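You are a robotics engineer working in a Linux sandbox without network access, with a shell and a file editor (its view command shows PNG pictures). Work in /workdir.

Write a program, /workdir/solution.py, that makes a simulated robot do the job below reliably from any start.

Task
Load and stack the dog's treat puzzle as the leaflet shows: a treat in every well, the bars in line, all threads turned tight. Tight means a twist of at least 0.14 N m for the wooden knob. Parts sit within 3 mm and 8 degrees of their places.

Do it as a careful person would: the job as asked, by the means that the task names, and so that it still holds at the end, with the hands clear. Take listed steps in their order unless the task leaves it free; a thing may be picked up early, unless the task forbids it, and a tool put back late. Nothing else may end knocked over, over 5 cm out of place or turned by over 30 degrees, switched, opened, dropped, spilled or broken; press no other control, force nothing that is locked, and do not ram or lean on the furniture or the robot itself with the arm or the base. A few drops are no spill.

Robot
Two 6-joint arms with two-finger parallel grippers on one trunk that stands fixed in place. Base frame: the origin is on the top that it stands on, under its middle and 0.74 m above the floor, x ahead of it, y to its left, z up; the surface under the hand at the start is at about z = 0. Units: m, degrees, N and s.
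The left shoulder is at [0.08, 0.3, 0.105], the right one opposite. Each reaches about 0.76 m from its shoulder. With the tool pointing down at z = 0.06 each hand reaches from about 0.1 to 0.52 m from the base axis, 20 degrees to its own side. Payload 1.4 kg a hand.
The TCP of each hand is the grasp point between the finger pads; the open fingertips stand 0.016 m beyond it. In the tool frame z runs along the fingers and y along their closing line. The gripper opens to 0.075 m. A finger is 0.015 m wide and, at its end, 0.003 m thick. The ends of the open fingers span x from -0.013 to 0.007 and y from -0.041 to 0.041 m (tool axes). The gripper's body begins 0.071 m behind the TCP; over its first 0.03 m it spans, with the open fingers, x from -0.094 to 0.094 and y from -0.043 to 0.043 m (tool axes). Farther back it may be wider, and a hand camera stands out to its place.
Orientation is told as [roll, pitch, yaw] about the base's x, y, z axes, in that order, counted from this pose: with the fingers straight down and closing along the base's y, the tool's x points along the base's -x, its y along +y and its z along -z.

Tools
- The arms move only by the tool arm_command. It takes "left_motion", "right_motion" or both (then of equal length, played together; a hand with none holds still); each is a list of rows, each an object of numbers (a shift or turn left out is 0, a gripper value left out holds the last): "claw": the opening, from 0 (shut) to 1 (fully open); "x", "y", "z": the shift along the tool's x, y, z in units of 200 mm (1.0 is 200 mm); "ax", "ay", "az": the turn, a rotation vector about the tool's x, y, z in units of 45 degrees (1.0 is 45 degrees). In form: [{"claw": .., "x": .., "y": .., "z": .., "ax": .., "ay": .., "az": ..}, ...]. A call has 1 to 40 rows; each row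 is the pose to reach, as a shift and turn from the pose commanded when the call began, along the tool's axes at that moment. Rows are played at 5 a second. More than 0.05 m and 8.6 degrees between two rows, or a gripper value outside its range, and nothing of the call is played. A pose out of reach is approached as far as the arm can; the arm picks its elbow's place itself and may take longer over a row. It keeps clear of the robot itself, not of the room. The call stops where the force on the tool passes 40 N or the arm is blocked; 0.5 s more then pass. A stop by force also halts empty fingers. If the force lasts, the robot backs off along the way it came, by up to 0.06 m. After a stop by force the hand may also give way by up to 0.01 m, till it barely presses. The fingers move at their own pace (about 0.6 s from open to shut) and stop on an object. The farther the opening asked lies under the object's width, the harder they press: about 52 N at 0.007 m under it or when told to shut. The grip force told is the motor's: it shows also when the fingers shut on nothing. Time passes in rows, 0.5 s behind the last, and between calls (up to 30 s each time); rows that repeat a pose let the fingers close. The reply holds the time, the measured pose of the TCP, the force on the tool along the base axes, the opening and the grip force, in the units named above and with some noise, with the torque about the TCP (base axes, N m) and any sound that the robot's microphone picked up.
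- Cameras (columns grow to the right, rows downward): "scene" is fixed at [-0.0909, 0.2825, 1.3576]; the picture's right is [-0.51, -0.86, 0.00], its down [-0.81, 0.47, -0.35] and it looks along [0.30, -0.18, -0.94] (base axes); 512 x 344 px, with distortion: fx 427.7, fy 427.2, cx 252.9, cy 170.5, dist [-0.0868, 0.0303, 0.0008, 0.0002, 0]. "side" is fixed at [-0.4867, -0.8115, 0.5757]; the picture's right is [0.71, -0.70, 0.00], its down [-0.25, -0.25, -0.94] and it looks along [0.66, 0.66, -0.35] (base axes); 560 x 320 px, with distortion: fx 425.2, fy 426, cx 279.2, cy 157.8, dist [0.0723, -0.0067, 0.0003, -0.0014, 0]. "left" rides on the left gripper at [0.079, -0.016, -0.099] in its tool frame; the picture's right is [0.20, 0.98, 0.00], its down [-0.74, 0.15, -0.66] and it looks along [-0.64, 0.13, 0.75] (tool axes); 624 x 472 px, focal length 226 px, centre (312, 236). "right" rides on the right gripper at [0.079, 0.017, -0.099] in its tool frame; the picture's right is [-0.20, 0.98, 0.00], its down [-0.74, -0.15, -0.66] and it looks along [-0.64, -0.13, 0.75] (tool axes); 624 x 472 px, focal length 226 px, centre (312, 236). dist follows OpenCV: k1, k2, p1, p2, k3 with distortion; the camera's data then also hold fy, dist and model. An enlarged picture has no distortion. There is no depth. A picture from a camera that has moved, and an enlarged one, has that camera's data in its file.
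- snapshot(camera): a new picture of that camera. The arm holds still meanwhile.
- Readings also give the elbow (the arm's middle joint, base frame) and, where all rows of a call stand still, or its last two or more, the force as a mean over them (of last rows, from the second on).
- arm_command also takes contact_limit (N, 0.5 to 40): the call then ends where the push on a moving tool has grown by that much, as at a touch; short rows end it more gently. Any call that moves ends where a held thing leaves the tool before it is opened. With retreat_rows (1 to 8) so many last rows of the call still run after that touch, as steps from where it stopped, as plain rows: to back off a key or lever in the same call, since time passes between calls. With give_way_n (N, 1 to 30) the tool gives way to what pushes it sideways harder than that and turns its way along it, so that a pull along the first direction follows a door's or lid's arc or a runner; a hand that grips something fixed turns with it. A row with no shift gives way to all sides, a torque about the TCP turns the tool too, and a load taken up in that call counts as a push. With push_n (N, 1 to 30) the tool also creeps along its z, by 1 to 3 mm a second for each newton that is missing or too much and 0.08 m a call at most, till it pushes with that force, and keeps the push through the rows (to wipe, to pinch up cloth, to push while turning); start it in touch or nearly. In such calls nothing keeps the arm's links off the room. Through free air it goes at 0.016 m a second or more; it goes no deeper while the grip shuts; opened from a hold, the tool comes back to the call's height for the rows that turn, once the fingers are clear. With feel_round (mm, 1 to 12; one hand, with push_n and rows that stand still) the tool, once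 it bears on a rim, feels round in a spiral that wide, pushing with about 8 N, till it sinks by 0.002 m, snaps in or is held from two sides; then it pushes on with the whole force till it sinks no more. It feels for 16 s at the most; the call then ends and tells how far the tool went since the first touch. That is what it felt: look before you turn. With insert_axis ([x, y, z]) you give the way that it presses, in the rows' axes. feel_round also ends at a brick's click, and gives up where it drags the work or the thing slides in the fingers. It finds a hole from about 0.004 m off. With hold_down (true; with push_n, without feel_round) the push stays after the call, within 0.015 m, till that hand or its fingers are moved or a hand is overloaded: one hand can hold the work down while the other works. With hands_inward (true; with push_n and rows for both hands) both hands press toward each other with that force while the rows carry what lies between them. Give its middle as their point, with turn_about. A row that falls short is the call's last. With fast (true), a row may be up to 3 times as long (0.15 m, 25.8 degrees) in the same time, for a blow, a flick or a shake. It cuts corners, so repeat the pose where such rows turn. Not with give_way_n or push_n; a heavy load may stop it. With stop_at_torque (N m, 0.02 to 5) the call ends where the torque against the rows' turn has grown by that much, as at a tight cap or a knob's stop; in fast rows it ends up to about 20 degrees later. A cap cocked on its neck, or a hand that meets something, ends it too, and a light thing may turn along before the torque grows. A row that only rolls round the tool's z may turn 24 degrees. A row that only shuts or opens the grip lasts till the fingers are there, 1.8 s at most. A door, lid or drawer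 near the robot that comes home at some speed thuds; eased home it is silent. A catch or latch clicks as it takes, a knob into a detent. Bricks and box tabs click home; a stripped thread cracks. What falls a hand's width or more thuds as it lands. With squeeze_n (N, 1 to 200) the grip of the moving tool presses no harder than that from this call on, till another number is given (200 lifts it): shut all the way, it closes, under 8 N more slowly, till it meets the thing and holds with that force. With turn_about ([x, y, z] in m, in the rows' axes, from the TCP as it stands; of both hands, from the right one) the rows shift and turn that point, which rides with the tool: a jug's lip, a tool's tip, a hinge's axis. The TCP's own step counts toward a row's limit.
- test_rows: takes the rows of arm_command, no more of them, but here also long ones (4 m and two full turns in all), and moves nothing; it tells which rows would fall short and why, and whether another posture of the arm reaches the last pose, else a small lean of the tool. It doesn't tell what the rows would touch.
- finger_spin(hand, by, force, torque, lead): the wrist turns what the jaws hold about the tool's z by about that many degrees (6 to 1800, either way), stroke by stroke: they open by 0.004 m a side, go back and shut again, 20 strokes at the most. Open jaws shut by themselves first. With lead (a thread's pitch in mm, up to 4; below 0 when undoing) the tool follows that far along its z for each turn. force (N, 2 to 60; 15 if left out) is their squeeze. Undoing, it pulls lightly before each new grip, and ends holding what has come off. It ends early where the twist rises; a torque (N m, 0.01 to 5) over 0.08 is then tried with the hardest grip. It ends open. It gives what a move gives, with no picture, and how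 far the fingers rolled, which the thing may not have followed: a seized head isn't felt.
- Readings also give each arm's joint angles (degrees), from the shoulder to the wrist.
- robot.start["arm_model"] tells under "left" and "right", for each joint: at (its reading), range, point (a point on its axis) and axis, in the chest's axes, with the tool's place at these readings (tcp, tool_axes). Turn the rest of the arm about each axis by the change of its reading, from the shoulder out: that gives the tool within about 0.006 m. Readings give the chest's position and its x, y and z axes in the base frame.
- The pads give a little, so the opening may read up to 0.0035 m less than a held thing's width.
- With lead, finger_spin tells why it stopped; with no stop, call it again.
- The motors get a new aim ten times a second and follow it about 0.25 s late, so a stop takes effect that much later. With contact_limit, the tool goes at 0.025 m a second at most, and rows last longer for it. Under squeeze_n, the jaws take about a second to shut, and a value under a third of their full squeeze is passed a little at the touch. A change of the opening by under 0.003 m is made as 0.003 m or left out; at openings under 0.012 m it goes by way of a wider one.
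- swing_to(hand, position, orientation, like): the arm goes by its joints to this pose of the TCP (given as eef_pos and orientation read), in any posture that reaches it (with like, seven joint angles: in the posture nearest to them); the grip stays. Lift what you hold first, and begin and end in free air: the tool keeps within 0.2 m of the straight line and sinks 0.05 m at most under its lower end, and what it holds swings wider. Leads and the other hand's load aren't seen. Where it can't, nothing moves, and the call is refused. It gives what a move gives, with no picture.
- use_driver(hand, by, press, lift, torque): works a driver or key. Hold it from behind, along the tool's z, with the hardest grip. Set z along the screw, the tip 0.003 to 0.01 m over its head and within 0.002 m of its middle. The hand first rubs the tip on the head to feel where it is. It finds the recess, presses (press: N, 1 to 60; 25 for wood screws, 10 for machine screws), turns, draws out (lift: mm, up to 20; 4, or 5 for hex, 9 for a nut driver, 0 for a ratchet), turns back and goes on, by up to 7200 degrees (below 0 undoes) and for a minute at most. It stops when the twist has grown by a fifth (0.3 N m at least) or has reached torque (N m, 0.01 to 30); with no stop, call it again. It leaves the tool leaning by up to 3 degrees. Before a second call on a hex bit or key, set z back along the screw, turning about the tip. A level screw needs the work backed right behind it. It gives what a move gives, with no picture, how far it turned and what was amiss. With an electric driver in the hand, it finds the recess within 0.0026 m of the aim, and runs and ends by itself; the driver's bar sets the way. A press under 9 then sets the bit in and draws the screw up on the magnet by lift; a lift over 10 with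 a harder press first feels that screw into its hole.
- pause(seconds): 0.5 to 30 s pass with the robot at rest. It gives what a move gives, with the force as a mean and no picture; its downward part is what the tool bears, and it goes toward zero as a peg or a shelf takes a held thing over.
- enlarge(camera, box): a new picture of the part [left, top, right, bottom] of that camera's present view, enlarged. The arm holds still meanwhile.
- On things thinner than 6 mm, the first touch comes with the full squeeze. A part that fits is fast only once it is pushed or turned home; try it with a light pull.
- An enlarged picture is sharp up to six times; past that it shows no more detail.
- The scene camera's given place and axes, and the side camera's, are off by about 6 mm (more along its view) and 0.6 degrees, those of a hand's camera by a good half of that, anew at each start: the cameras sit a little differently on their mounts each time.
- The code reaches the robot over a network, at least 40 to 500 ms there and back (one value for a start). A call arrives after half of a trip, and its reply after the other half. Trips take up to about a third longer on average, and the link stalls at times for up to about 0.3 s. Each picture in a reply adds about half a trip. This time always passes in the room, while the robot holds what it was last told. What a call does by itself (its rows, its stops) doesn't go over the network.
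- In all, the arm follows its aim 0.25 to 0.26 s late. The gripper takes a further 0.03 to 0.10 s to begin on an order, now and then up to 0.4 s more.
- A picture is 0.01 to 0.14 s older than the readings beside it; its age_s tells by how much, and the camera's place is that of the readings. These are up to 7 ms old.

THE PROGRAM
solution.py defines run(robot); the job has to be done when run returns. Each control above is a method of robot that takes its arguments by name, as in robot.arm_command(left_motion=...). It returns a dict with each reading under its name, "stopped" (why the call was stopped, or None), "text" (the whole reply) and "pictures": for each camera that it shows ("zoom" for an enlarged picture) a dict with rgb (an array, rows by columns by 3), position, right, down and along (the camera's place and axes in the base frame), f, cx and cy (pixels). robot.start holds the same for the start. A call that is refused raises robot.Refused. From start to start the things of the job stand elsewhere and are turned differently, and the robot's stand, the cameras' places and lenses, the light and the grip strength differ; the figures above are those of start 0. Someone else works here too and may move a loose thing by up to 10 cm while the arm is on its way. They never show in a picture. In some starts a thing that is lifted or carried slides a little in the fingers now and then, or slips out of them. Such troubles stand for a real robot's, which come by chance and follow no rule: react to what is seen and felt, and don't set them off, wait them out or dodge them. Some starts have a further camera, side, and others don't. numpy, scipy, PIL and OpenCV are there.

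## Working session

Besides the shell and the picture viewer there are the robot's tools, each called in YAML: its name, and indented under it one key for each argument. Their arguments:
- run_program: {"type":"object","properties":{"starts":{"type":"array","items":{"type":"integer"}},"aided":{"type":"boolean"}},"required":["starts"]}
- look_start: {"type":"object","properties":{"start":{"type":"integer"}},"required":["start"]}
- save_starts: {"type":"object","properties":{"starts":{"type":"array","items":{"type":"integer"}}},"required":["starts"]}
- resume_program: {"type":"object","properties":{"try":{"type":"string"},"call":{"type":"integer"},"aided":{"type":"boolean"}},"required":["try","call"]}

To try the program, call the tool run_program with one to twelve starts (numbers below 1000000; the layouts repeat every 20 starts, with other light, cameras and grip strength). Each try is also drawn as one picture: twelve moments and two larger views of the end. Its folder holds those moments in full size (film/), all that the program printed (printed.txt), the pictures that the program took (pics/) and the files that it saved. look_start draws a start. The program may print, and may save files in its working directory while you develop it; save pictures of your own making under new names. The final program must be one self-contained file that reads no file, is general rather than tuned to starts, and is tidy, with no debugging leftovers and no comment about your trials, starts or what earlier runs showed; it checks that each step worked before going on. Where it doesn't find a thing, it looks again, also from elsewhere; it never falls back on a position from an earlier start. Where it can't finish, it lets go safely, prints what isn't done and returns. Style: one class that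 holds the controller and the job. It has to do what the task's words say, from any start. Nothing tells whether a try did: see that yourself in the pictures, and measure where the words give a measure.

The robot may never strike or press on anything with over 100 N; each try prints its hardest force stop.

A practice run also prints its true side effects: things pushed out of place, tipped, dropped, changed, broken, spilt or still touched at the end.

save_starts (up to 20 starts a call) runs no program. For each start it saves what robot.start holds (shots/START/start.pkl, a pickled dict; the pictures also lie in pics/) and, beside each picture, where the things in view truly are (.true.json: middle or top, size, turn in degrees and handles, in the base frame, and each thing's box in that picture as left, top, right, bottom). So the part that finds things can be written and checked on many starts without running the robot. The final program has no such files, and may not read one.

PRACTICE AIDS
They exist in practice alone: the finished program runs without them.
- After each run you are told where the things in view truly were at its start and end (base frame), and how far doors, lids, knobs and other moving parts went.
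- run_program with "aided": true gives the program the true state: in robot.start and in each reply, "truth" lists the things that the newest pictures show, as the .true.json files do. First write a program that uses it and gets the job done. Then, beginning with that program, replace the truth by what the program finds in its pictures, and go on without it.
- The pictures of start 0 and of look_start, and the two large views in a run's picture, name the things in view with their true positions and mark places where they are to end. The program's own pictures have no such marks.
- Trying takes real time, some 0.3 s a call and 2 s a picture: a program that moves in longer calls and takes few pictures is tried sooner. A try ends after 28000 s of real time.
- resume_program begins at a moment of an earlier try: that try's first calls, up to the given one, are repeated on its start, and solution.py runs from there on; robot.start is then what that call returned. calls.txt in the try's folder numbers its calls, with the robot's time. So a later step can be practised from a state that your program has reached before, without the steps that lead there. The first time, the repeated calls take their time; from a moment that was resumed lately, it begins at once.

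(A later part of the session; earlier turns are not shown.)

```bash
cd /workdir && cat src/20_motion.py src/30_vision.py
```

```text
    # ---- Moving ----

    def take_reading(self, reply, swung=None, way=0):
        """Updates the joint angles, refined by the finer position reading and less the shoulder's play."""
        self.reply = reply
        for hand, arm in self.arms.items():
            joints = np.radians(reply[hand + "_joint angles"])[JOINTS]
            places = self.forward(hand, joints + 1e-5 * np.eye(7, 6))[:, :3, 3]
            slope = (places[:6] - places[6]) / 1e-5
            miss = np.array(reply[hand + "_eef_pos"]) - places[6]
            joints += slope @ np.linalg.solve(slope.T @ slope + 0.04 * np.eye(3), miss)
            joints[0] += np.clip(-way if hand == swung else arm.joints[0] - joints[0], -SHOULDER_PLAY, SHOULDER_PLAY)
            self.fade_belief(hand + " wobble", np.exp(-np.linalg.norm(joints - arm.joints) / 0.5), WOBBLE)
            arm.joints = joints

    @staticmethod
    def rows(steps):
        """Rows for poses counted from the last command, which may lie far beyond something that held the arm up."""
        numbers = np.c_[steps[:, :3, 3] / 0.2, rotvec_of(steps) / np.radians(45)]
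        extra = int(np.max(np.linalg.norm(numbers[0].reshape(2, 3), axis=1) / [0.24, 0.18]))
        numbers = np.vstack([np.linspace(0, numbers[0], extra + 2)[1:-1], numbers])
        return [dict(zip(("x", "y", "z", "ax", "ay", "az"), row)) for row in numbers.tolist()]

    def follow(self, hand, path, opening=None, touching=False, **options):
        """Plays a row per set of joint angles, each joint led by the lag that its friction causes."""
        arm = self.arms[hand]
        for first in range(0, len(path), 36):
            part = path[first:first + 36]
            lag = FRICTION_LAG + LAG_PER_METRE_OF_REACH * self.stretch(hand, self.forward(hand, part[-1]))
            commands, previous, ways = [], arm.joints, np.zeros(6)
            for joints in part:
                moving = np.abs(joints - previous) > np.radians(0.1)
                ways = np.where(moving, np.sign(joints - previous), ways)
                previous = np.where(moving, joints, previous)
                commands.append(joints + ways * lag + arm.load)
            commands = np.clip(commands + commands[-1:], arm.limits[0] + 0.01, arm.limits[1] - 0.01)
            poses = self.forward(hand, commands)
            rows = self.rows(inverse(arm.command) @ poses)
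            if opening is not None:
                rows[0]["claw"] = min(opening / FULL_OPENING, 1.0)
            swung = hand if np.ptp(np.append(part[:, 0], arm.joints[0])) > 3 * SHOULDER_PLAY else None
            self.take_reading(self.robot.arm_command(**{hand + "_motion": rows}, **options), swung, ways[0])
            if self.reply["stopped"] or any("out of reach" in key for key in self.reply):
                self.lose_command(hand)
                return False
            arm.command = poses[-1]
            if not touching:
                misses = commands[-1] - arm.joints - ways * lag - arm.load
                arm.load += 0.35 * np.abs(ways) * np.clip(misses, -0.025, 0.025)
        return True

    def lose_command(self, hand):
        """After a call that ended on its own, the robot aims at about where it stands."""
        arm = self.arms[hand]
        arm.command, arm.load = self.forward(hand, arm.joints), np.zeros(6)

    def eased(self, hand, waypoints, speed):
        """Joint angles per row along waypoints, starting and ending gently."""
        poses = self.forward(hand, waypoints)
        steps = inverse(poses[:-1]) @ poses[1:]
        rows = np.maximum(np.linalg.norm(steps[:, :3, 3], axis=1) * 5 / speed,
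                          np.linalg.norm(rotvec_of(steps), axis=1) / np.radians(6))
        marks = np.append(0, np.cumsum(rows + 1e-9))
        count = int(marks[-1]) + (3 if marks[-1] > 0.5 else 1)
        pace = np.minimum(1, np.minimum(np.arange(count) + 1, np.arange(count)[::-1] + 0.5) / 2)
        wanted = np.cumsum(pace) / pace.sum() * marks[-1]
        return np.stack([np.interp(wanted, marks, column) for column in waypoints.T], axis=1)

    def straight(self, hand, pose, speed=0.06, **options):
        """Moves the tool along a straight line."""
        here = self.pose(hand)
        step = inverse(here) @ pose
        shares = np.linspace(0, 1, 9)[:, None]
        waypoints = self.joints_for(hand, here @ frame(shares * step[:3, 3], shares * rotvec_of(step)))
        return self.follow(hand, self.eased(hand, waypoints, speed), **options)

    def settle(self, hand, pose, tolerance=0.001):
        """Corrects the tool's pose in free air. The large joints move in jerks, so the wrist does the last bit."""
        arm = self.arms[hand]
        for _ in range(5):
            places = self.tool_at(hand, arm.joints + 1e-5 * np.eye(7, 6))[:, :3, 3]
            miss, step = pose[:3, 3] - places[6], self.joints_for(hand, pose) - arm.joints
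            if abs(miss[2]) > 1.5 * tolerance or np.abs(step).max() > np.radians(1.5):
                step[np.abs(step) < min(np.radians(0.2), 0.7 * np.abs(step[1:3]).max())] = 0
            elif np.linalg.norm(miss[:2]) > tolerance:
                step = np.r_[0, 0, 0, np.linalg.solve((places[3:5] - places[6])[:, :2].T / 1e-5, miss[:2]), 0]
            else:
                break
            if np.linalg.norm(miss) > 0.012 or not self.follow(hand, arm.joints[None] + step):
                break

    def set_grip(self, hand, opening, **options):
        row = {"claw": float(np.clip(opening / FULL_OPENING, 0, 1))}
        self.take_reading(self.robot.arm_command(**{hand + "_motion": [row] * 4}, **options))
        if self.reply["stopped"]:
            self.lose_command(hand)

    @staticmethod
    def hand_points(opening):
        """Points on the surface of the fingers, the gripper's body and the camera, in the tool frame."""
        cuts = np.array([np.interp(np.linspace(0, 6, 16), np.arange(7), column) for column in FINGER_CUTS.T]).T
        fingers = [(x, side * (opening / 2 + y), z) for z, back, front, thickness in cuts for side in (1, -1)
                   for x in np.linspace(back, front, 2 + int((front - back) / 0.012)) for y in (0, thickness)]
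        body = [(x, y, -0.06) for x in np.linspace(-0.094, 0.007, 9) for y in np.linspace(-0.045, 0.045, 9)]
        camera = [(0.087 + x, y, -0.109 + z) for x, z in ((0.02, 0), (0.01, 0.01), (0, 0.02), (-0.01, 0.01), (-0.02, 0),
                                                          (-0.04, -0.008), (-0.06, -0.008))
                  for y in np.linspace(-0.032, 0.032, 5)]
        return np.array(fingers + body + camera)

    def clearance(self, poses, points, ignored=()):
        """For each tool pose, how far points that ride with the tool stay from everything else."""
        points = apply(poses, points)
        x, y, z = np.moveaxis(points, -1, 0)
        leaflet = 0.9 * (self.leaflet_foot - x) + 0.4 * z
        trunk = np.hypot(x, y) - 0.05
        things = self.distance_to(self.present(ignored), points)
        return np.min([z, leaflet, trunk, things], axis=(0, -1))

    def halted(self, hand):
        return RuntimeError(f"the {hand} arm didn't finish its move ({self.reply['stopped'] or 'out of reach'})")

    def travel(self, hand, goal, opening=None, roughly=False):
        """Goes to joint angles, or roughly there, by the lowest way that keeps the hand and its load clear."""
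        arm, held = self.arms[hand], self.held_by(hand)
        points = self.hand_points(max(self.opening(hand), opening or 0))
        if held:
            load = np.vstack([self.corners(held), self.corners(held) * [1, 0.3, 1]])
            points = np.vstack([points, apply(inverse(self.pose(hand)) @ self.pose(held), load)])
        ends = self.tool_at(hand, np.array([arm.joints, goal]))
        at_ends = self.clearance(ends, points, [held])
        routes = []
        for height in np.arange(0.14 if "base" in self.missing else 0.05, 0.2, 0.015):
            raised = self.joints_for(hand, up(np.maximum(height - ends[:, 2, 3], 0)) @ ends)
            raised = np.clip(raised, arm.limits[0] + 0.03, arm.limits[1] - 0.03)
            waypoints = np.vstack([np.linspace(a, b, 6) for a, b in zip([arm.joints, *raised], [*raised, goal])])
            poses = self.tool_at(hand, self.eased(hand, waypoints, 0.05))
            from_ends = np.linalg.norm(poses[:, None, :2, 3] - ends[:, :2, 3], axis=-1)
            wanted = np.minimum(0.016, (at_ends - 0.002 + 0.2 * from_ends).min(axis=1))
            routes.append(((self.clearance(poses, points, [held]) - wanted).min(), waypoints))
            if routes[-1][0] > 0:
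                break
        waypoints = max(routes, key=lambda route: route[0])[1]
        arrived = self.follow(hand, self.eased(hand, waypoints, 0.12 if held else 0.17), opening)
        if self.reply["stopped"] or not (arrived or roughly):
            raise self.halted(hand)

    def park(self, hand):
        """Folds the arm to its own side, out of the scene camera's view of the things."""
        arm = self.arms[hand]
        goal = np.radians([95 * arm.signs[0] * np.sign(arm.foot[1]), -5, 100, 82, 90, 0])
        if np.abs(goal - arm.joints).max() > 0.1:
            self.travel(hand, goal)

    # ---- Measuring in pictures ----

    def stated_camera(self, camera):
        picture = self.robot.start["pictures"][camera]
        return frame(picture["position"], rotvec_of(np.transpose([picture[k] for k in ("right", "down", "along")])))

    def camera_pose(self, camera, state=None):
        state = self.state if state is None else state
        error = state[..., self.slots[camera + " mount"]]
        carrier = self.pose(camera if camera in HANDS else None, state)
        return carrier @ self.mounts[camera] @ frame(error[..., :3], error[..., 3:])

    def view(self, camera, points, margin):
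        """A new picture, enlarged so that it shows the points and a margin around them."""
        whole = self.robot.start["pictures"][camera]
        local = apply(inverse(self.camera_pose(camera)), np.array(points, float))
        local[:, 2] = np.maximum(local[:, 2], 0.03)
        local = np.vstack([local + [margin, margin, 0], local - [margin, margin, 0]])
        lens = np.array([[whole["f"], 0, whole["cx"]], [0, whole["f"], whole["cy"]], [0, 0, 1.0]])
        spots = cv2.projectPoints(local, np.zeros(3), np.zeros(3), lens, np.array(whole.get("dist", [0] * 5), float))[0]
        size = np.array(whole["rgb"].shape[1::-1])
        spots = np.clip(spots[:, 0], 0, size)
        half = size / 2 * max((np.ptp(spots, axis=0) / size).max(), 1 / 3 if camera in HANDS else 1 / 6)
        middle = np.clip((spots.min(axis=0) + spots.max(axis=0)) / 2, half, size - half)
        box = np.rint(np.r_[middle - half, middle + half]).astype(int).tolist()
        picture = self.robot.enlarge(camera=camera, box=box)["pictures"]["zoom"]
        rgb = cv2.GaussianBlur(np.asarray(picture["rgb"], np.float32), (0, 0), 0.8)
        return SimpleNamespace(camera=camera, pose=self.camera_pose(camera), rgb=rgb, logs=np.log(rgb + 5),
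                               size=np.array(rgb.shape[1::-1]), focal=picture["f"],
                               centre=np.array([picture["cx"], picture["cy"]]) - 0.5)

    @staticmethod
    def pixels(view, points):
        """Projects points given in the camera's frame."""
        return view.centre + view.focal * points[..., :2] / np.maximum(points[..., 2:], 1e-3)

    @staticmethod
    def sample(image, pixels):
        return cv2.remap(image, pixels.astype(np.float32), None, cv2.INTER_CUBIC, borderMode=cv2.BORDER_REPLICATE)

    def open_to_view(self, view, points):
        """Which points lie inside the picture and not behind the camera's own hand."""
        free = np.zeros(view.size[::-1], np.uint8)
        free[4:-4, 4:-4] = 1
        into_camera = inverse(self.camera_pose(view.camera))
        if view.camera in HANDS:
            half = self.opening(view.camera) / 2
            lumps = [[(x, side * (half + y), z) for z, back, front, thickness in FINGER_CUTS[i:i + 2]
                      for x in (back, front) for y in (0, thickness)] for i in range(6) for side in (1, -1)]
            lumps.append([(x, y, z) for x in (-0.094, 0.007) for y in (-0.05, 0.05) for z in (-0.055, -0.12)])
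            for lump in lumps:
                corners = self.pixels(view, apply(into_camera @ self.pose(view.camera), np.array(lump)))
                cv2.fillConvexPoly(free, cv2.convexHull(np.rint(corners).astype(np.int32)), 0)
            free = cv2.erode(free, np.ones((5, 5), np.uint8))
        column, row = np.clip(np.rint(self.pixels(view, apply(into_camera, points))), 0, view.size - 1).astype(int).T
        return free[row, column] > 0

    def visible_edges(self, view, name):
        """Points and tangents, in their own frame, of the edges of a thing or of a hand's fingers."""
        if name in HANDS:
            rows = [[a + share * (b - a) + [0, self.opening(name) / 2, 0], unit(b - a)]
                    for a, b in FINGER_EDGES for share in np.linspace(0, 1, 2 + int(np.linalg.norm(b - a) / 0.002))]
            return np.vstack([rows, np.multiply(rows, [1, -1, 1])])
        pose, eye = self.pose(name), self.camera_pose(view.camera)[:3, 3]
        edges = edge_points(self.form(name), apply(inverse(pose), eye)[0])
        edges = edges[self.open_to_view(view, apply(pose, edges[:, 0]))]
        probes = apply(pose, edges[:, 0] + 0.0003 * edges[:, 2])[:, None]
        reach = np.append(np.arange(0, 0.01, 0.001), np.arange(0.01, 0.28, 0.003))[:, None]
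        seen = self.distance_to({name, *self.present()}, probes + reach * unit(eye - probes)).min(axis=1) > 0
        if self.form(name).fillet:
            seen &= self.distance_to([name], probes - reach[:20] * unit(eye - probes)).min(axis=1) > 0
        return edges[seen, :2]

    def project_edges(self, view, name, edges, state):
        """Pixels and normals of the edge points, and how the pixels change with the state."""
        states = self.nudged(state)
        relative = inverse(self.camera_pose(view.camera, states)) @ self.pose(name, states)
        places = self.pixels(view, apply(relative, edges[:, 0]))
        ahead = self.pixels(view, apply(relative[-1], edges[:, 0] + 1e-4 * edges[:, 1]))
        normals = unit(ahead - places[-1])[:, ::-1] * [1, -1]
        return places[-1], normals, np.moveaxis(places[:-1] - places[-1], 0, -1) / NUDGE

    @staticmethod
    def edge_maps(rgb):
        """How clearly each pixel lies on an edge, for eight directions of the edge's normal."""
        logs = np.log(np.maximum(rgb, 0) + 15)
        across, down = (cv2.Sobel(logs, cv2.CV_32F, *order) / 8 for order in ((1, 0), (0, 1)))
        slopes = np.array([np.linalg.norm(np.cos(a) * across + np.sin(a) * down, axis=2)
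                           for a in np.arange(8) * np.pi / 8], np.float32)
        return np.maximum(slopes - np.roll(slopes, 4, axis=0), 0) / (slopes + 0.04)

    def rough_fit(self, view, name, edges):
        """The state, among those that the belief allows, that best lays the model over the picture's edges."""
        places, normals, slopes = self.project_edges(view, name, edges, self.state)
        values, vectors = np.linalg.eigh(self.covariance)
        root = vectors * np.sqrt(np.maximum(values, 0))
        _, sizes, modes = np.linalg.svd(slopes.reshape(-1, len(root)) @ root, full_matrices=False)
        sizes = sizes / np.sqrt(len(places))
        if sizes[0] < 1:
            return self.state
        modes, sizes = root @ modes[sizes > 0.4].T, sizes[sizes > 0.4]
        chosen = self.random.permutation(len(places))[:160]
        places, shifts = places[chosen], slopes[chosen] @ modes
        bins = np.rint(np.arctan2(normals[chosen, 1], normals[chosen, 0]) * 8 / np.pi).astype(int) % 8
        maps = self.edge_maps(view.rgb)
        draws = 1.2 * self.random.standard_normal((6000, len(sizes)))
        for blur in (4, 3, 2, 1.5, 1, 0.7):
            blurred = np.array([cv2.GaussianBlur(layer, (0, 0), blur) for layer in maps])
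            spots = np.clip(np.rint(places[..., None] + shifts @ draws.T), 0, view.size[:, None] - 1).astype(int)
            scores = blurred[bins[:, None], spots[:, 1], spots[:, 0]].mean(axis=0)
            best = draws[np.argsort(-scores * np.exp(-0.004 * np.sum(draws ** 2, axis=1)))[:40]]
            scatter = self.random.standard_normal((2400, len(sizes))) * np.minimum(0.5, 0.6 * blur / sizes)
            draws = np.vstack([best, np.repeat(best, 60, axis=0) + scatter])
        return self.state + modes @ best[0]

    def nearest_edges(self, view, places, normals, reach):
        """How far along each normal the picture's edge lies, and whether there is one."""
        steps = np.arange(-reach - 1, reach + 1.01, 0.25)
        lines = places[:, None] + steps[:, None] * normals[:, None]
        sideways = normals[:, None, ::-1] * [1, -1]
        colours = sum(self.sample(view.rgb, lines + side * sideways) for side in (-1, 0, 1)) / 3
        slopes = np.linalg.norm(colours[:, 4:] - colours[:, :-4], axis=2) / (colours.mean(axis=(1, 2))[:, None] + 15)
        middle, steps = slopes[:, 1:-1], steps[3:-3]
        peaks = (middle >= slopes[:, :-2]) & (middle >= slopes[:, 2:]) & (middle > 0.03)
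        best = np.argmax(peaks * middle * np.exp(-0.5 * (steps / reach) ** 2), axis=1)
        return steps[best], peaks.any(axis=1)

    def fit(self, view, name):
        """One filter update: the share of the thing's edges that was found, the new state and its covariance."""
        before = self.state
        edges = self.visible_edges(view, name)
        if len(edges) > 20:
            self.state = self.rough_fit(view, name, edges)
            edges = self.visible_edges(view, name)
        state, self.state = self.state, before
        if len(edges) <= 20:
            return 0, before, self.covariance
        scale = view.focal / (inverse(self.camera_pose(view.camera)) @ self.pose(name))[2, 3]
        noise = np.hypot(0.4, 0.00018 * scale)
        # A tray's flared wall has no sharp edge.
        trust = min(1, (3 if "tray" in name else 30) / len(edges)) / noise ** 2
        for reach in noise * np.array([8, 6, 4, 4, 4]):
            places, normals, slopes = self.project_edges(view, name, edges, state)
            gaps, found = self.nearest_edges(view, places, normals, reach)
            slopes = np.einsum("pi,pis->ps", normals, slopes)
            wanted, misses = gaps + slopes @ (state - before), gaps / 2
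            for _ in range(3):
                weights = found * trust / (1 + (3 * misses / reach) ** 2) ** 2
                information = slopes.T @ (weights[:, None] * slopes)
                covariance = np.linalg.solve(np.eye(len(state)) + self.covariance @ information, self.covariance)
                state = before + covariance @ slopes.T @ (weights * wanted)
                misses = wanted - slopes @ (state - before)
        gaps, found = self.nearest_edges(view, *self.project_edges(view, name, edges, state)[:2], 8 * noise)
        found &= np.abs(gaps) < (6 if "tray" in name else 2.3) * noise
        # A bar's long sides still match when it has slid along itself, so the edges across it count half.
        ways = edges[:, 1, :2] ** 2 + 0.01
        return np.mean(found @ ways / ways.sum(axis=0)), state, (covariance + covariance.T) / 2

    def measure(self, view, name, least_share=0.52):
        """Updates the belief from a picture if enough of the thing's edges are found in it."""
        share, state, covariance = self.fit(view, name)
        recognised = share > (0.7 if name in BARS else least_share)
        if recognised:
            self.state, self.covariance = state, covariance
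        return recognised

    def view_of(self, camera, names, margin=0.012):
        return self.view(camera, np.vstack([apply(self.pose(name), self.corners(name)) for name in names]), margin)

    def look(self, camera, names, margin=0.012, also=()):
        """Takes a picture of the things and measures them; returns those that were recognised."""
        view = self.view_of(camera, names, margin)
        return [name for name in [*names, *also] if self.measure(view, name)]
```

```bash
cd /workdir && cat src/40_survey.py src/50_plan.py
```

```text
    # ---- Finding things ----

    def plan_view(self, view, height, cell):
        """Redraws a picture as a map of one level: the cells' places, their colours and which of them it shows."""
        xs, ys = (np.arange(*span, cell) for span in WORKSPACE)
        grid = np.stack(np.broadcast_arrays(xs, ys[:, None], height), axis=-1)
        seen = self.open_to_view(view, grid.reshape(-1, 3)).reshape(grid.shape[:2])
        part = np.ix_(seen.any(axis=1), seen.any(axis=0))
        pixels = self.pixels(view, apply(inverse(self.camera_pose(view.camera)), grid[part]))
        return grid[part], self.sample(view.logs, pixels), seen[part]

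    @staticmethod
    def template(form, pose, eye, cell, half):
        """A kernel that rewards edges along a shape's outline and counts edges on its top against it."""
        edges = edge_points(form, eye @ pose[:3, :3])
        edges = edges[np.abs(edges[:, 0, 2] - form.rim) < 0.001 + 3 * form.fillet]
        kernel = np.zeros((2 * half + 1, 2 * half + 1, 3), np.float32)
        if form.small:
            edges = edges[sight_gap(form, edges[:, 0], eye @ pose[:3, :3]) > -0.0002]
            steps = np.arange(-half, half + 1) * cell
            cells = np.stack(np.broadcast_arrays(steps, steps[:, None], form.rim), axis=-1)
            top = shape_distance(form, (cells + (form.height - form.rim) * eye / eye[2]) @ pose[:3, :3]) < 1e-5
            kernel[top, 2] = -0.3 / top.sum()
        points, tangents, _ = np.moveaxis(edges @ pose[:3, :3].T, 1, 0)
        points -= np.outer(points[:, 2] - form.rim, eye / eye[2])
        tangents = unit(tangents - np.outer(tangents[:, 2], eye / eye[2]))
        columns, rows = np.rint(points[:, :2].T / cell).astype(int) + half
        ways = -(tangents[:, 0] + 1j * tangents[:, 1]) ** 2 / len(points)
        np.add.at(kernel[..., :2], (rows, columns), np.c_[ways.real, ways.imag])
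        return kernel

    def appearance(self, view, form, pose):
        """The colour of a shape's top at a pose, and how evenly it differs from what surrounds it."""
        relative = inverse(self.camera_pose(view.camera)) @ pose
        eye = inverse(relative)[:3, 3]
        edges = edge_points(form, eye)
        around = edges[:, 0] + (0.002 if form.small else 0.005) * edges[:, 2]
        rings = (1, 0.75, 0.5) if form is SHAPES["treat tray"] else (1,)
        top = np.vstack([share * footprint(form) for share in rings]) + [0, 0, form.height]
        top, around = (self.sample(view.logs, self.pixels(view, apply(relative, points))[None])[0]
                       for points in (top, around[sight_gap(form, around, eye) > 0.001]))
        usual = np.median(top, axis=0)
        colour = min(COLOURS, key=lambda colour: np.linalg.norm(np.diff(usual) + COLOURS[colour]))
        likeness = [np.exp(-np.sum((logs - usual) ** 2, axis=1) / spread ** 2).mean()
                    for logs, spread in ((top, 0.3), (around, 0.2))]
        return colour, likeness[0] - likeness[1]

    def sightings(self, view, kind):
        """The places where a picture seems to show a kind of thing."""
        form = SHAPES[kind]
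        cell, step = (0.0008, 10) if form.small else (0.002, 2)
        grid, logs, seen = self.plan_view(view, form.rim, cell)
        slopes = (cv2.Sobel(logs, cv2.CV_32F, 1, 0) + 1j * cv2.Sobel(logs, cv2.CV_32F, 0, 1)) / 8
        ways, energy = np.sum(slopes ** 2, axis=2), np.sum(np.abs(slopes) ** 2, axis=2)
        field = np.dstack([ways.real, ways.imag, energy]) * (seen / (energy + 0.045 ** 2))[..., None]
        half = int(np.hypot(*form.solids[0][2:4]) / cell) + 24
        field = np.pad(field.astype(np.float32), ((half, half), (half, half), (0, 0)))
        eye = self.camera_pose(view.camera)[:3, 3] - grid[seen].mean(axis=0)
        turns = turn("z", np.radians(np.arange(0, 360 / len(form.symmetries), step)))
        scores = [cv2.matchTemplate(field, self.template(form, pose, eye, cell, half), cv2.TM_CCORR) for pose in turns]
        scores, best_turns = np.max(scores, axis=0) * seen, np.argmax(scores, axis=0)
        found = []
        for _ in range(10):
            best = np.unravel_index(scores.argmax(), scores.shape)
            pose = frame(grid[best] * [1, 1, 0]) @ turns[best_turns[best]]
            colour, contrast = self.appearance(view, form, pose)
            found.append(SimpleNamespace(
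                view=view, kind=kind, colour=colour, score=scores[best] + 0.4 * contrast, place=grid[best],
                pose=inverse(self.camera_pose(view.camera)) @ pose @ up(form.rim)))
            scores[np.linalg.norm(grid - grid[best], axis=-1) < 0.02] = -1
        return sorted(found, key=lambda sighting: -sighting.score)

    def ground(self, points, ignored):
        """The height of the highest large thing, or of the table, under points."""
        heights = np.arange(0.001, KNOB_SEAT.height + 1e-4, 0.001)
        names = [name for name in self.present([ignored]) if name in LARGE]
        probes = points[..., None, :] * [1, 1, 0] + np.outer(heights - 0.001, [0, 0, 1])
        return np.max((self.distance_to(names, probes) < -1e-4) * heights, axis=-1)

    def resting(self, name, pose):
        """Sets a level pose down on what lies under it, or beside an edge that it barely overlaps."""
        points = footprint(self.form(name))
        shifts = frame([(x, y, 0) for x in (0, -0.003, 0.003) for y in (0, -0.003, 0.003)])
        ground = min(self.ground(apply(shifts @ pose, points), name), key=np.sum)
        along, across, height = linprog([0, 0, 1], -points - [0, 0, 1], -ground, bounds=(-1, 1)).x
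        return frame([*pose[:2, 3], height], [0, 0, heading(pose)]) @ frame(rotvec=np.arctan([across, -along, 0]))

    def enter(self, name, sighting):
        """Believes a thing to be where it was sighted, unless that is ruled out."""
        self.kinds[name] = sighting.kind
        form, view = self.form(name), sighting.view
        camera = view.pose if view.camera in HANDS else self.camera_pose(view.camera)
        seen = camera @ sighting.pose
        ray = camera[:3, 3] - seen[:3, 3]
        level = frame((seen[:3, 3] + ray * (form.rim - seen[2, 3]) / ray[2]) * [1, 1, 0], [0, 0, heading(seen)])
        if name in self.things:
            level = min(level @ form.symmetries, key=lambda pose: abs(heading(inverse(self.pose(name)) @ pose)))
        pose = level
        for _ in range(0 if name in FURNISHINGS else 3):
            pose = self.resting(name, frame(ray * pose[2, 3] / ray[2]) @ level)
        taken = [self.pose(other) for other in self.present(FURNISHINGS) if self.form(other).small == form.small]
        if name == "knob" and "base" in self.things:
            taken += [self.seat_pose(seat) for seat in SEATS[:2]]
        if (pose[0, 3] > self.leaflet_foot or any(np.linalg.norm((other - pose)[:3, 3]) < 0.015 for other in taken)
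                or name in FURNISHINGS and self.ground(pose[None, :3, 3], name) > 0):
            return False
        # A bar that went astray may lie askew on the edge of something.
        tilt = 8 if name in BARS and name in self.last_seen else 0.1 + min(np.degrees(lean(pose)), 8)
        self.believe(name, pose, [100, 100, 0.2 + tilt / 2], [tilt, tilt, 8 if form.small else 2])
        # The place is known only relative to the camera, whose own error it shares.
        slopes = self.project_edges(view, name, np.array([[[0, 0, form.rim], [1, 0, 0]]]), self.state)[2][0]
        self.observe(slopes, np.zeros(2), 0.002 * view.focal / np.linalg.norm(ray))
        return True

    def find_lean(self, view, name):
        """A bar that went astray may lean on something: rolls it over a long edge to where it fits a picture best."""
        if name not in BARS or name not in self.last_seen:
            return
        thing, form = self.things[name], self.form(name)
        top = thing.anchor @ up(form.height)
        ray = (self.camera_pose(view.camera) - top)[:3, 3]
        fits = []
        for roll in np.radians(np.arange(-48, 49, 16)):
            rise = form.solids[0][3] * abs(np.sin(roll)) + form.height * (np.cos(roll) - 1)
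            thing.anchor = frame(ray * rise / ray[2]) @ top @ turn("x", roll) @ up(-form.height)
            fits.append((self.fit(view, name)[0] - 0.1 * abs(roll), thing.anchor))
        thing.anchor = max(fits, key=lambda fit: fit[0])[1]

    def postures(self, name):
        """The kinds to look for: a small thing that went missing may have toppled."""
        kind = SORTS[name][0]
        return [kind, "toppled " + kind] if name in self.things and name not in LARGE else [kind]

    def search(self, view, names):
        """Enters the missing things that a picture shows clearly; returns the doubtful sightings."""
        wanted = {name: self.postures(name) for name in names if name in self.missing}
        found = [sighting for kind in set().union(*wanted.values()) for sighting in self.sightings(view, kind)
                 if sighting.score >= 0.45]
        doubtful = []
        for name, kinds in wanted.items():
            for sighting in found:
                if name not in self.missing or sighting.kind not in kinds or sighting.colour != SORTS[name][1]:
                    continue
                if len(kinds) > 1 or sighting.score < (0.85 if name in LARGE else 0.75):
                    doubtful.append((name, sighting))
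                elif self.enter(name, sighting):
                    self.missing.remove(name)
                    closer = self.view_of(view.camera, [name]) if name in LARGE else view
                    self.find_lean(closer, name)
                    self.measure(closer, name)
        return doubtful

    def likelihood(self, name, sighting):
        """Rates a sighting by its looks and by how near it is to where the thing was last seen."""
        return sighting.score - np.linalg.norm((sighting.place - self.last_seen.get(name, sighting.place))[:2])

    def check_sightings(self, doubtful):
        """Takes a close look at the likeliest of the doubtful sightings; at each place the best fitting one counts."""
        in_vain = 0
        for name, sighting in sorted(doubtful, key=lambda entry: -self.likelihood(*entry)):
            if in_vain < 5 and name in self.missing and self.enter(name, sighting):
                view = self.view_from_above(self.nearer_hand(self.pose(name)), [name], 0.025)
                rivals = [rival for other, rival in doubtful
                          if other == name and np.linalg.norm((rival.pose - sighting.pose)[:3, 3]) < 0.015]
                self.enter(name, max(rivals, key=lambda rival: self.enter(name, rival) and self.fit(view, name)[0]))
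                self.find_lean(view, name)
                if any(self.measure(view, mark, least_share=0.58) for mark in self.landmarks(name)):
                    self.missing.remove(name)
                else:
                    in_vain += 1

    def patches(self):
        """The middles of the patches of the table, nearest first to where the missing things should be."""
        rest = [np.array([x, y, 0]) for x in (0.22, 0.42) for y in (-0.4, -0.2, 0, 0.2, 0.4)]
        while rest and self.missing:
            places = [place for name, place in self.last_seen.items() if name in self.missing]
            places += [self.pose(name)[:3, 3] for name in self.present() if name == "treat tray"]
            if places:
                rest.sort(key=lambda middle: np.linalg.norm(middle - places[0]))
            yield rest.pop(0)

    def find_leaflet(self, view):
        """The leaflet's foot is where a wide stretch of pale paper begins."""
        grid, logs, seen = self.plan_view(view, 0, 0.004)
        behind = grid[..., 0] > max((self.pose(name)[0, 3] for name in self.present()), default=np.inf)
        paper = seen & behind & (np.linalg.norm(np.diff(logs) + COLOURS["grey"], axis=2) < 0.2)
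        wide = np.sum(paper & (self.distance_to(self.present(), grid) > 0.01), axis=0) * 0.004 > 0.2
        self.leaflet_foot = grid[0, wide, 0].min(initial=np.inf)

    def survey(self):
        """Checks that the large things stand where they did, and finds whatever is missing."""
        for hand in HANDS:
            self.park(hand)
        for name in LARGE:
            if name not in self.missing and not self.things[name].parent:
                self.doubt(name, [2, 2, 0], [0, 0, 1])
                if not self.look("scene", self.landmarks(name)):
                    for other in self.present(self.seated.values()):
                        if other == name or self.distance_to([name], self.pose(other)[None, :3, 3]) < 0.003:
                            self.miss(other)
        overview = self.view("scene", [(x, y, 0) for x in WORKSPACE[0] for y in WORKSPACE[1] * 0.92], 0)
        doubtful = self.search(overview, LARGE)
        self.find_leaflet(overview)
        for middle in self.patches():
            corners = [middle + (x, y, 0) for x in (-0.1, 0.1) for y in (-0.1, 0.1)]
            doubtful += self.search(self.view("scene", corners, 0.02), SORTS)
        if not self.calibrated and "base" not in self.missing:
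            self.calibrate()
            self.find_leaflet(overview)
        self.check_sightings(doubtful)
        for middle in self.patches():
            hand = self.nearer_hand(frame(middle))
            self.hover(hand, middle, FAR_VIEW)
            self.check_sightings(self.search(self.view(hand, [middle], 0.13), SORTS))

    # ---- Planning ----

    def seat_pose(self, seat):
        return self.pose(seat.support) @ frame([seat.along, 0, seat.height])

    def misfit(self, name, goal):
        """How far a thing is from a pose: sideways, in height, and in degrees of turn."""
        offset = inverse(goal) @ self.pose(name)
        turned = np.abs(heading(offset @ self.form(name).symmetries)).min()
        return np.linalg.norm(offset[:2, 3]), offset[2, 3], np.degrees(turned)

    def in_seat(self, name, seat):
        sideways, height, _ = self.misfit(name, self.seat_pose(seat))
        level = self.upright(name) and lean(self.pose(name)) < 0.15
        return level and sideways < 0.007 and height < (0.011 if name == "knob" else 0.003)

    @staticmethod
    def drop_of(seat):
        """From how high above its seat a part is lowered."""
        return WELL_DEPTH + 0.01 if seat.along else POST_TOP + 0.006 - seat.height

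    def nearer_hand(self, pose):
        return min(HANDS, key=lambda hand: self.stretch(hand, pose))

    def reach(self, hand, poses, rise):
        """Rates tool poses and the way down to them: below 0 they can't be taken, at 1 they leave room to spare."""
        room = np.min([self.joint_room(hand, self.joints_for(hand, up(h) @ poses)) for h in (0, rise)], axis=0)
        return np.minimum(np.minimum((room - 1.5) / 5, (0.58 - self.stretch(hand, poses)) / 0.15), 1)

    def space(self, poses, opening, rise, name):
        """Rates in the same way the room that the open hand has beside the thing that it goes for."""
        way = up(np.linspace(0, rise, 5)) @ poses[..., None, :, :]
        return np.minimum((self.clearance(way, self.hand_points(opening), [name]).min(axis=-1) - 0.0005) / 0.003, 1)

    def holds(self, name, pose, drop=None):
        """Rates every way to take a thing at a pose or, given a drop, to set it down there."""
        rise, holds = drop or HOVER[SORTS[name][0]], []
        for grip in GRIPS[self.kinds[name]][:1 if drop else None]:
            grasps = (self.form(name).symmetries @ turn("z", np.radians(grip.turn)) @ frame([grip.shift, 0, grip.tip])
                      @ turn("y", -np.radians(grip.tilts))[:, None] @ DOWN @ frame(-FINGERTIP))
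            # Nothing else may get between the fingers.
            between = FINGERTIP - [0, 0, 0.002] + np.outer(np.linspace(-1, 1, 25), [0, grip.width / 2 + 0.0005, 0])
            plays = [(0.0025, 0.0025)] if drop else grip.plays
            grasps = np.array([grasps @ frame([0, (one - other) / 2, 0]) for one, other in plays])
            spaces = []
            for play, tools in zip(plays, pose @ grasps):
                gap = between * [1, 1 + sum(play) / grip.width, 1]
                blocked = 0 if drop else self.clearance(tools, gap, [name]) < -0.001
                spaces.append(np.minimum(self.space(tools, grip.width + sum(play), rise, name) - blocked,
                                         1 if drop else np.interp(min(play), (0.0005, 0.004, 0.0075), (0, 0.9, 1))))
            for hand in HANDS:
                eases = np.minimum(spaces, self.reach(hand, pose @ grasps[0], rise)) + 0.05 * (np.array(spaces) - 1)
                eases -= 0.02 * np.abs(self.joints_for(hand, pose @ grasps[0])[..., 5]) + 5 * abs(grip.shift)
                for i, tilt in enumerate(grip.tilts):
                    play, side = np.unravel_index(eases[:, i].argmax(), eases[:, i].shape)
                    key = (name, hand, grip, tilt)
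                    holds.append(Hold(eases[play, i, side] - 0.02 * i - 0.2 * self.attempts[key],
                                      key, hand, grasps[play, i, side], grip.width + sum(plays[play])))
        return holds

    def choose_hold(self, name, seat):
        """The best way to get a part to its seat: a rating, the hold to take it with, and perhaps one to change to."""
        takings = self.holds(name, self.pose(name))
        if not self.upright(name):
            return max(((hold.ease, hold, None) for hold in takings), key=lambda plan: plan[0])
        settings = self.holds(name, self.seat_pose(seat), self.drop_of(seat))
        second = max(settings, key=lambda hold: hold.ease)
        plans = []
        for hold, setting in zip(takings, settings):
            plans.append((min(hold.ease, setting.ease) + 0.05 * (hold.ease + setting.ease), hold, None))
        for hold in takings:
            plans.append((min(hold.ease, second.ease, 0.45) - 0.25 + 0.05 * (hold.ease + second.ease), hold, second))
        return max(plans, key=lambda plan: plan[0])

    def free_spot(self, name, holds):
        """A pose on the table or in a tray, clear of everything, that suits each of the holds."""
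        form, cell = self.form(name), 0.005
        xs, ys = (np.arange(*span, cell) for span in WORKSPACE)
        grid = np.stack(np.broadcast_arrays(xs[:, None], ys, 0.009), axis=-1)
        free = self.distance_to(self.present([name]), grid) > 0.003
        room = cell * distance_transform_edt(np.pad(free & (grid[..., 0] < self.leaflet_foot), 1))[1:-1, 1:-1]
        places = grid[::4, ::4][(room[::4, ::4] > 0.04) & (np.abs(grid[::4, ::4, 1]) < 0.35)]
        places[:, 2] = self.ground(places, name)
        turns = turn("z", np.radians(np.arange(0, 360 / len(form.symmetries), 20)))
        poses = (frame(places)[:, None] @ turns).reshape(-1, 4, 4)
        cells = np.rint((apply(poses, footprint(form))[..., :2] - WORKSPACE[:, 0]) / cell).astype(int)
        room = room[tuple(np.clip(cells, 0, np.array(room.shape) - 1).T)].min(axis=0)
        ratings = np.minimum((room - 0.015) / 0.025, 1)
        for hold in holds:
            tools = poses[:, None] @ form.symmetries @ hold.grasp
            eases = np.minimum(self.reach(hold.hand, tools, 0.04), ratings[:, None])
            likely = eases >= 0.6 * eases.max()
            eases[likely] = np.minimum(eases[likely], self.clearance(
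                up(0.01) @ tools[likely], self.hand_points(hold.opening)[::3], [name]) / 0.012)
            ratings = eases.max(axis=1)
        return poses[np.argmax(ratings - 0.5 * np.linalg.norm(poses[:, :3, 3] - self.pose(name)[:3, 3], axis=1))]

    def beside(self, hand, pose):
        """Joint angles a little to the side of a pose, from where the camera sees past the held part."""
        step = -np.sign(self.mounts[hand][1, 3]) * (self.opening(hand) + 0.003) * pose[:3, 1]
        steps = turn("z", np.radians([0, 45, -45]))[:, :3, :3] @ step
        # The camera sits off centre, so a step the other way has to be longer.
        poses = frame(np.vstack([steps, -1.7 * steps])) @ pose
        joints = self.joints_for(hand, poses)
        clear = self.clearance(poses, self.hand_points(self.opening(hand)), [self.held_by(hand)])
        return joints[np.argmax(np.minimum(np.minimum(self.joint_room(hand, joints) / 2, clear / 0.005), 1))]

    def vantage(self, hand, point, distances):
        """Joint angles from which the hand's camera looks down on a point as steeply as there is room for."""
        offset = point - self.arms[hand].foot
        leans = np.radians(np.arange(0, 45, 5))[:, None, None]
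        rays = np.sin(leans + 0.45) * [-1, 0, 0] + np.cos(leans + 0.45) * [0, 0, 1]
        poses = (frame(point, [0, 0, np.arctan2(offset[1], offset[0])])
                 @ frame(rays * np.array(distances)[:, None], leans * [0, -1, 0])
                 @ DOWN @ frame(-self.mounts[hand][:3, 3])).reshape(-1, 4, 4)
        joints = self.joints_for(hand, poses)
        clear = self.clearance(self.tool_at(hand, joints), self.hand_points(FULL_OPENING))
        best = np.argmax(np.minimum(np.minimum(self.joint_room(hand, joints) / 4, clear / 0.02), 1))
        return joints[best] if clear[best] > 0.003 else self.arms[hand].joints
```

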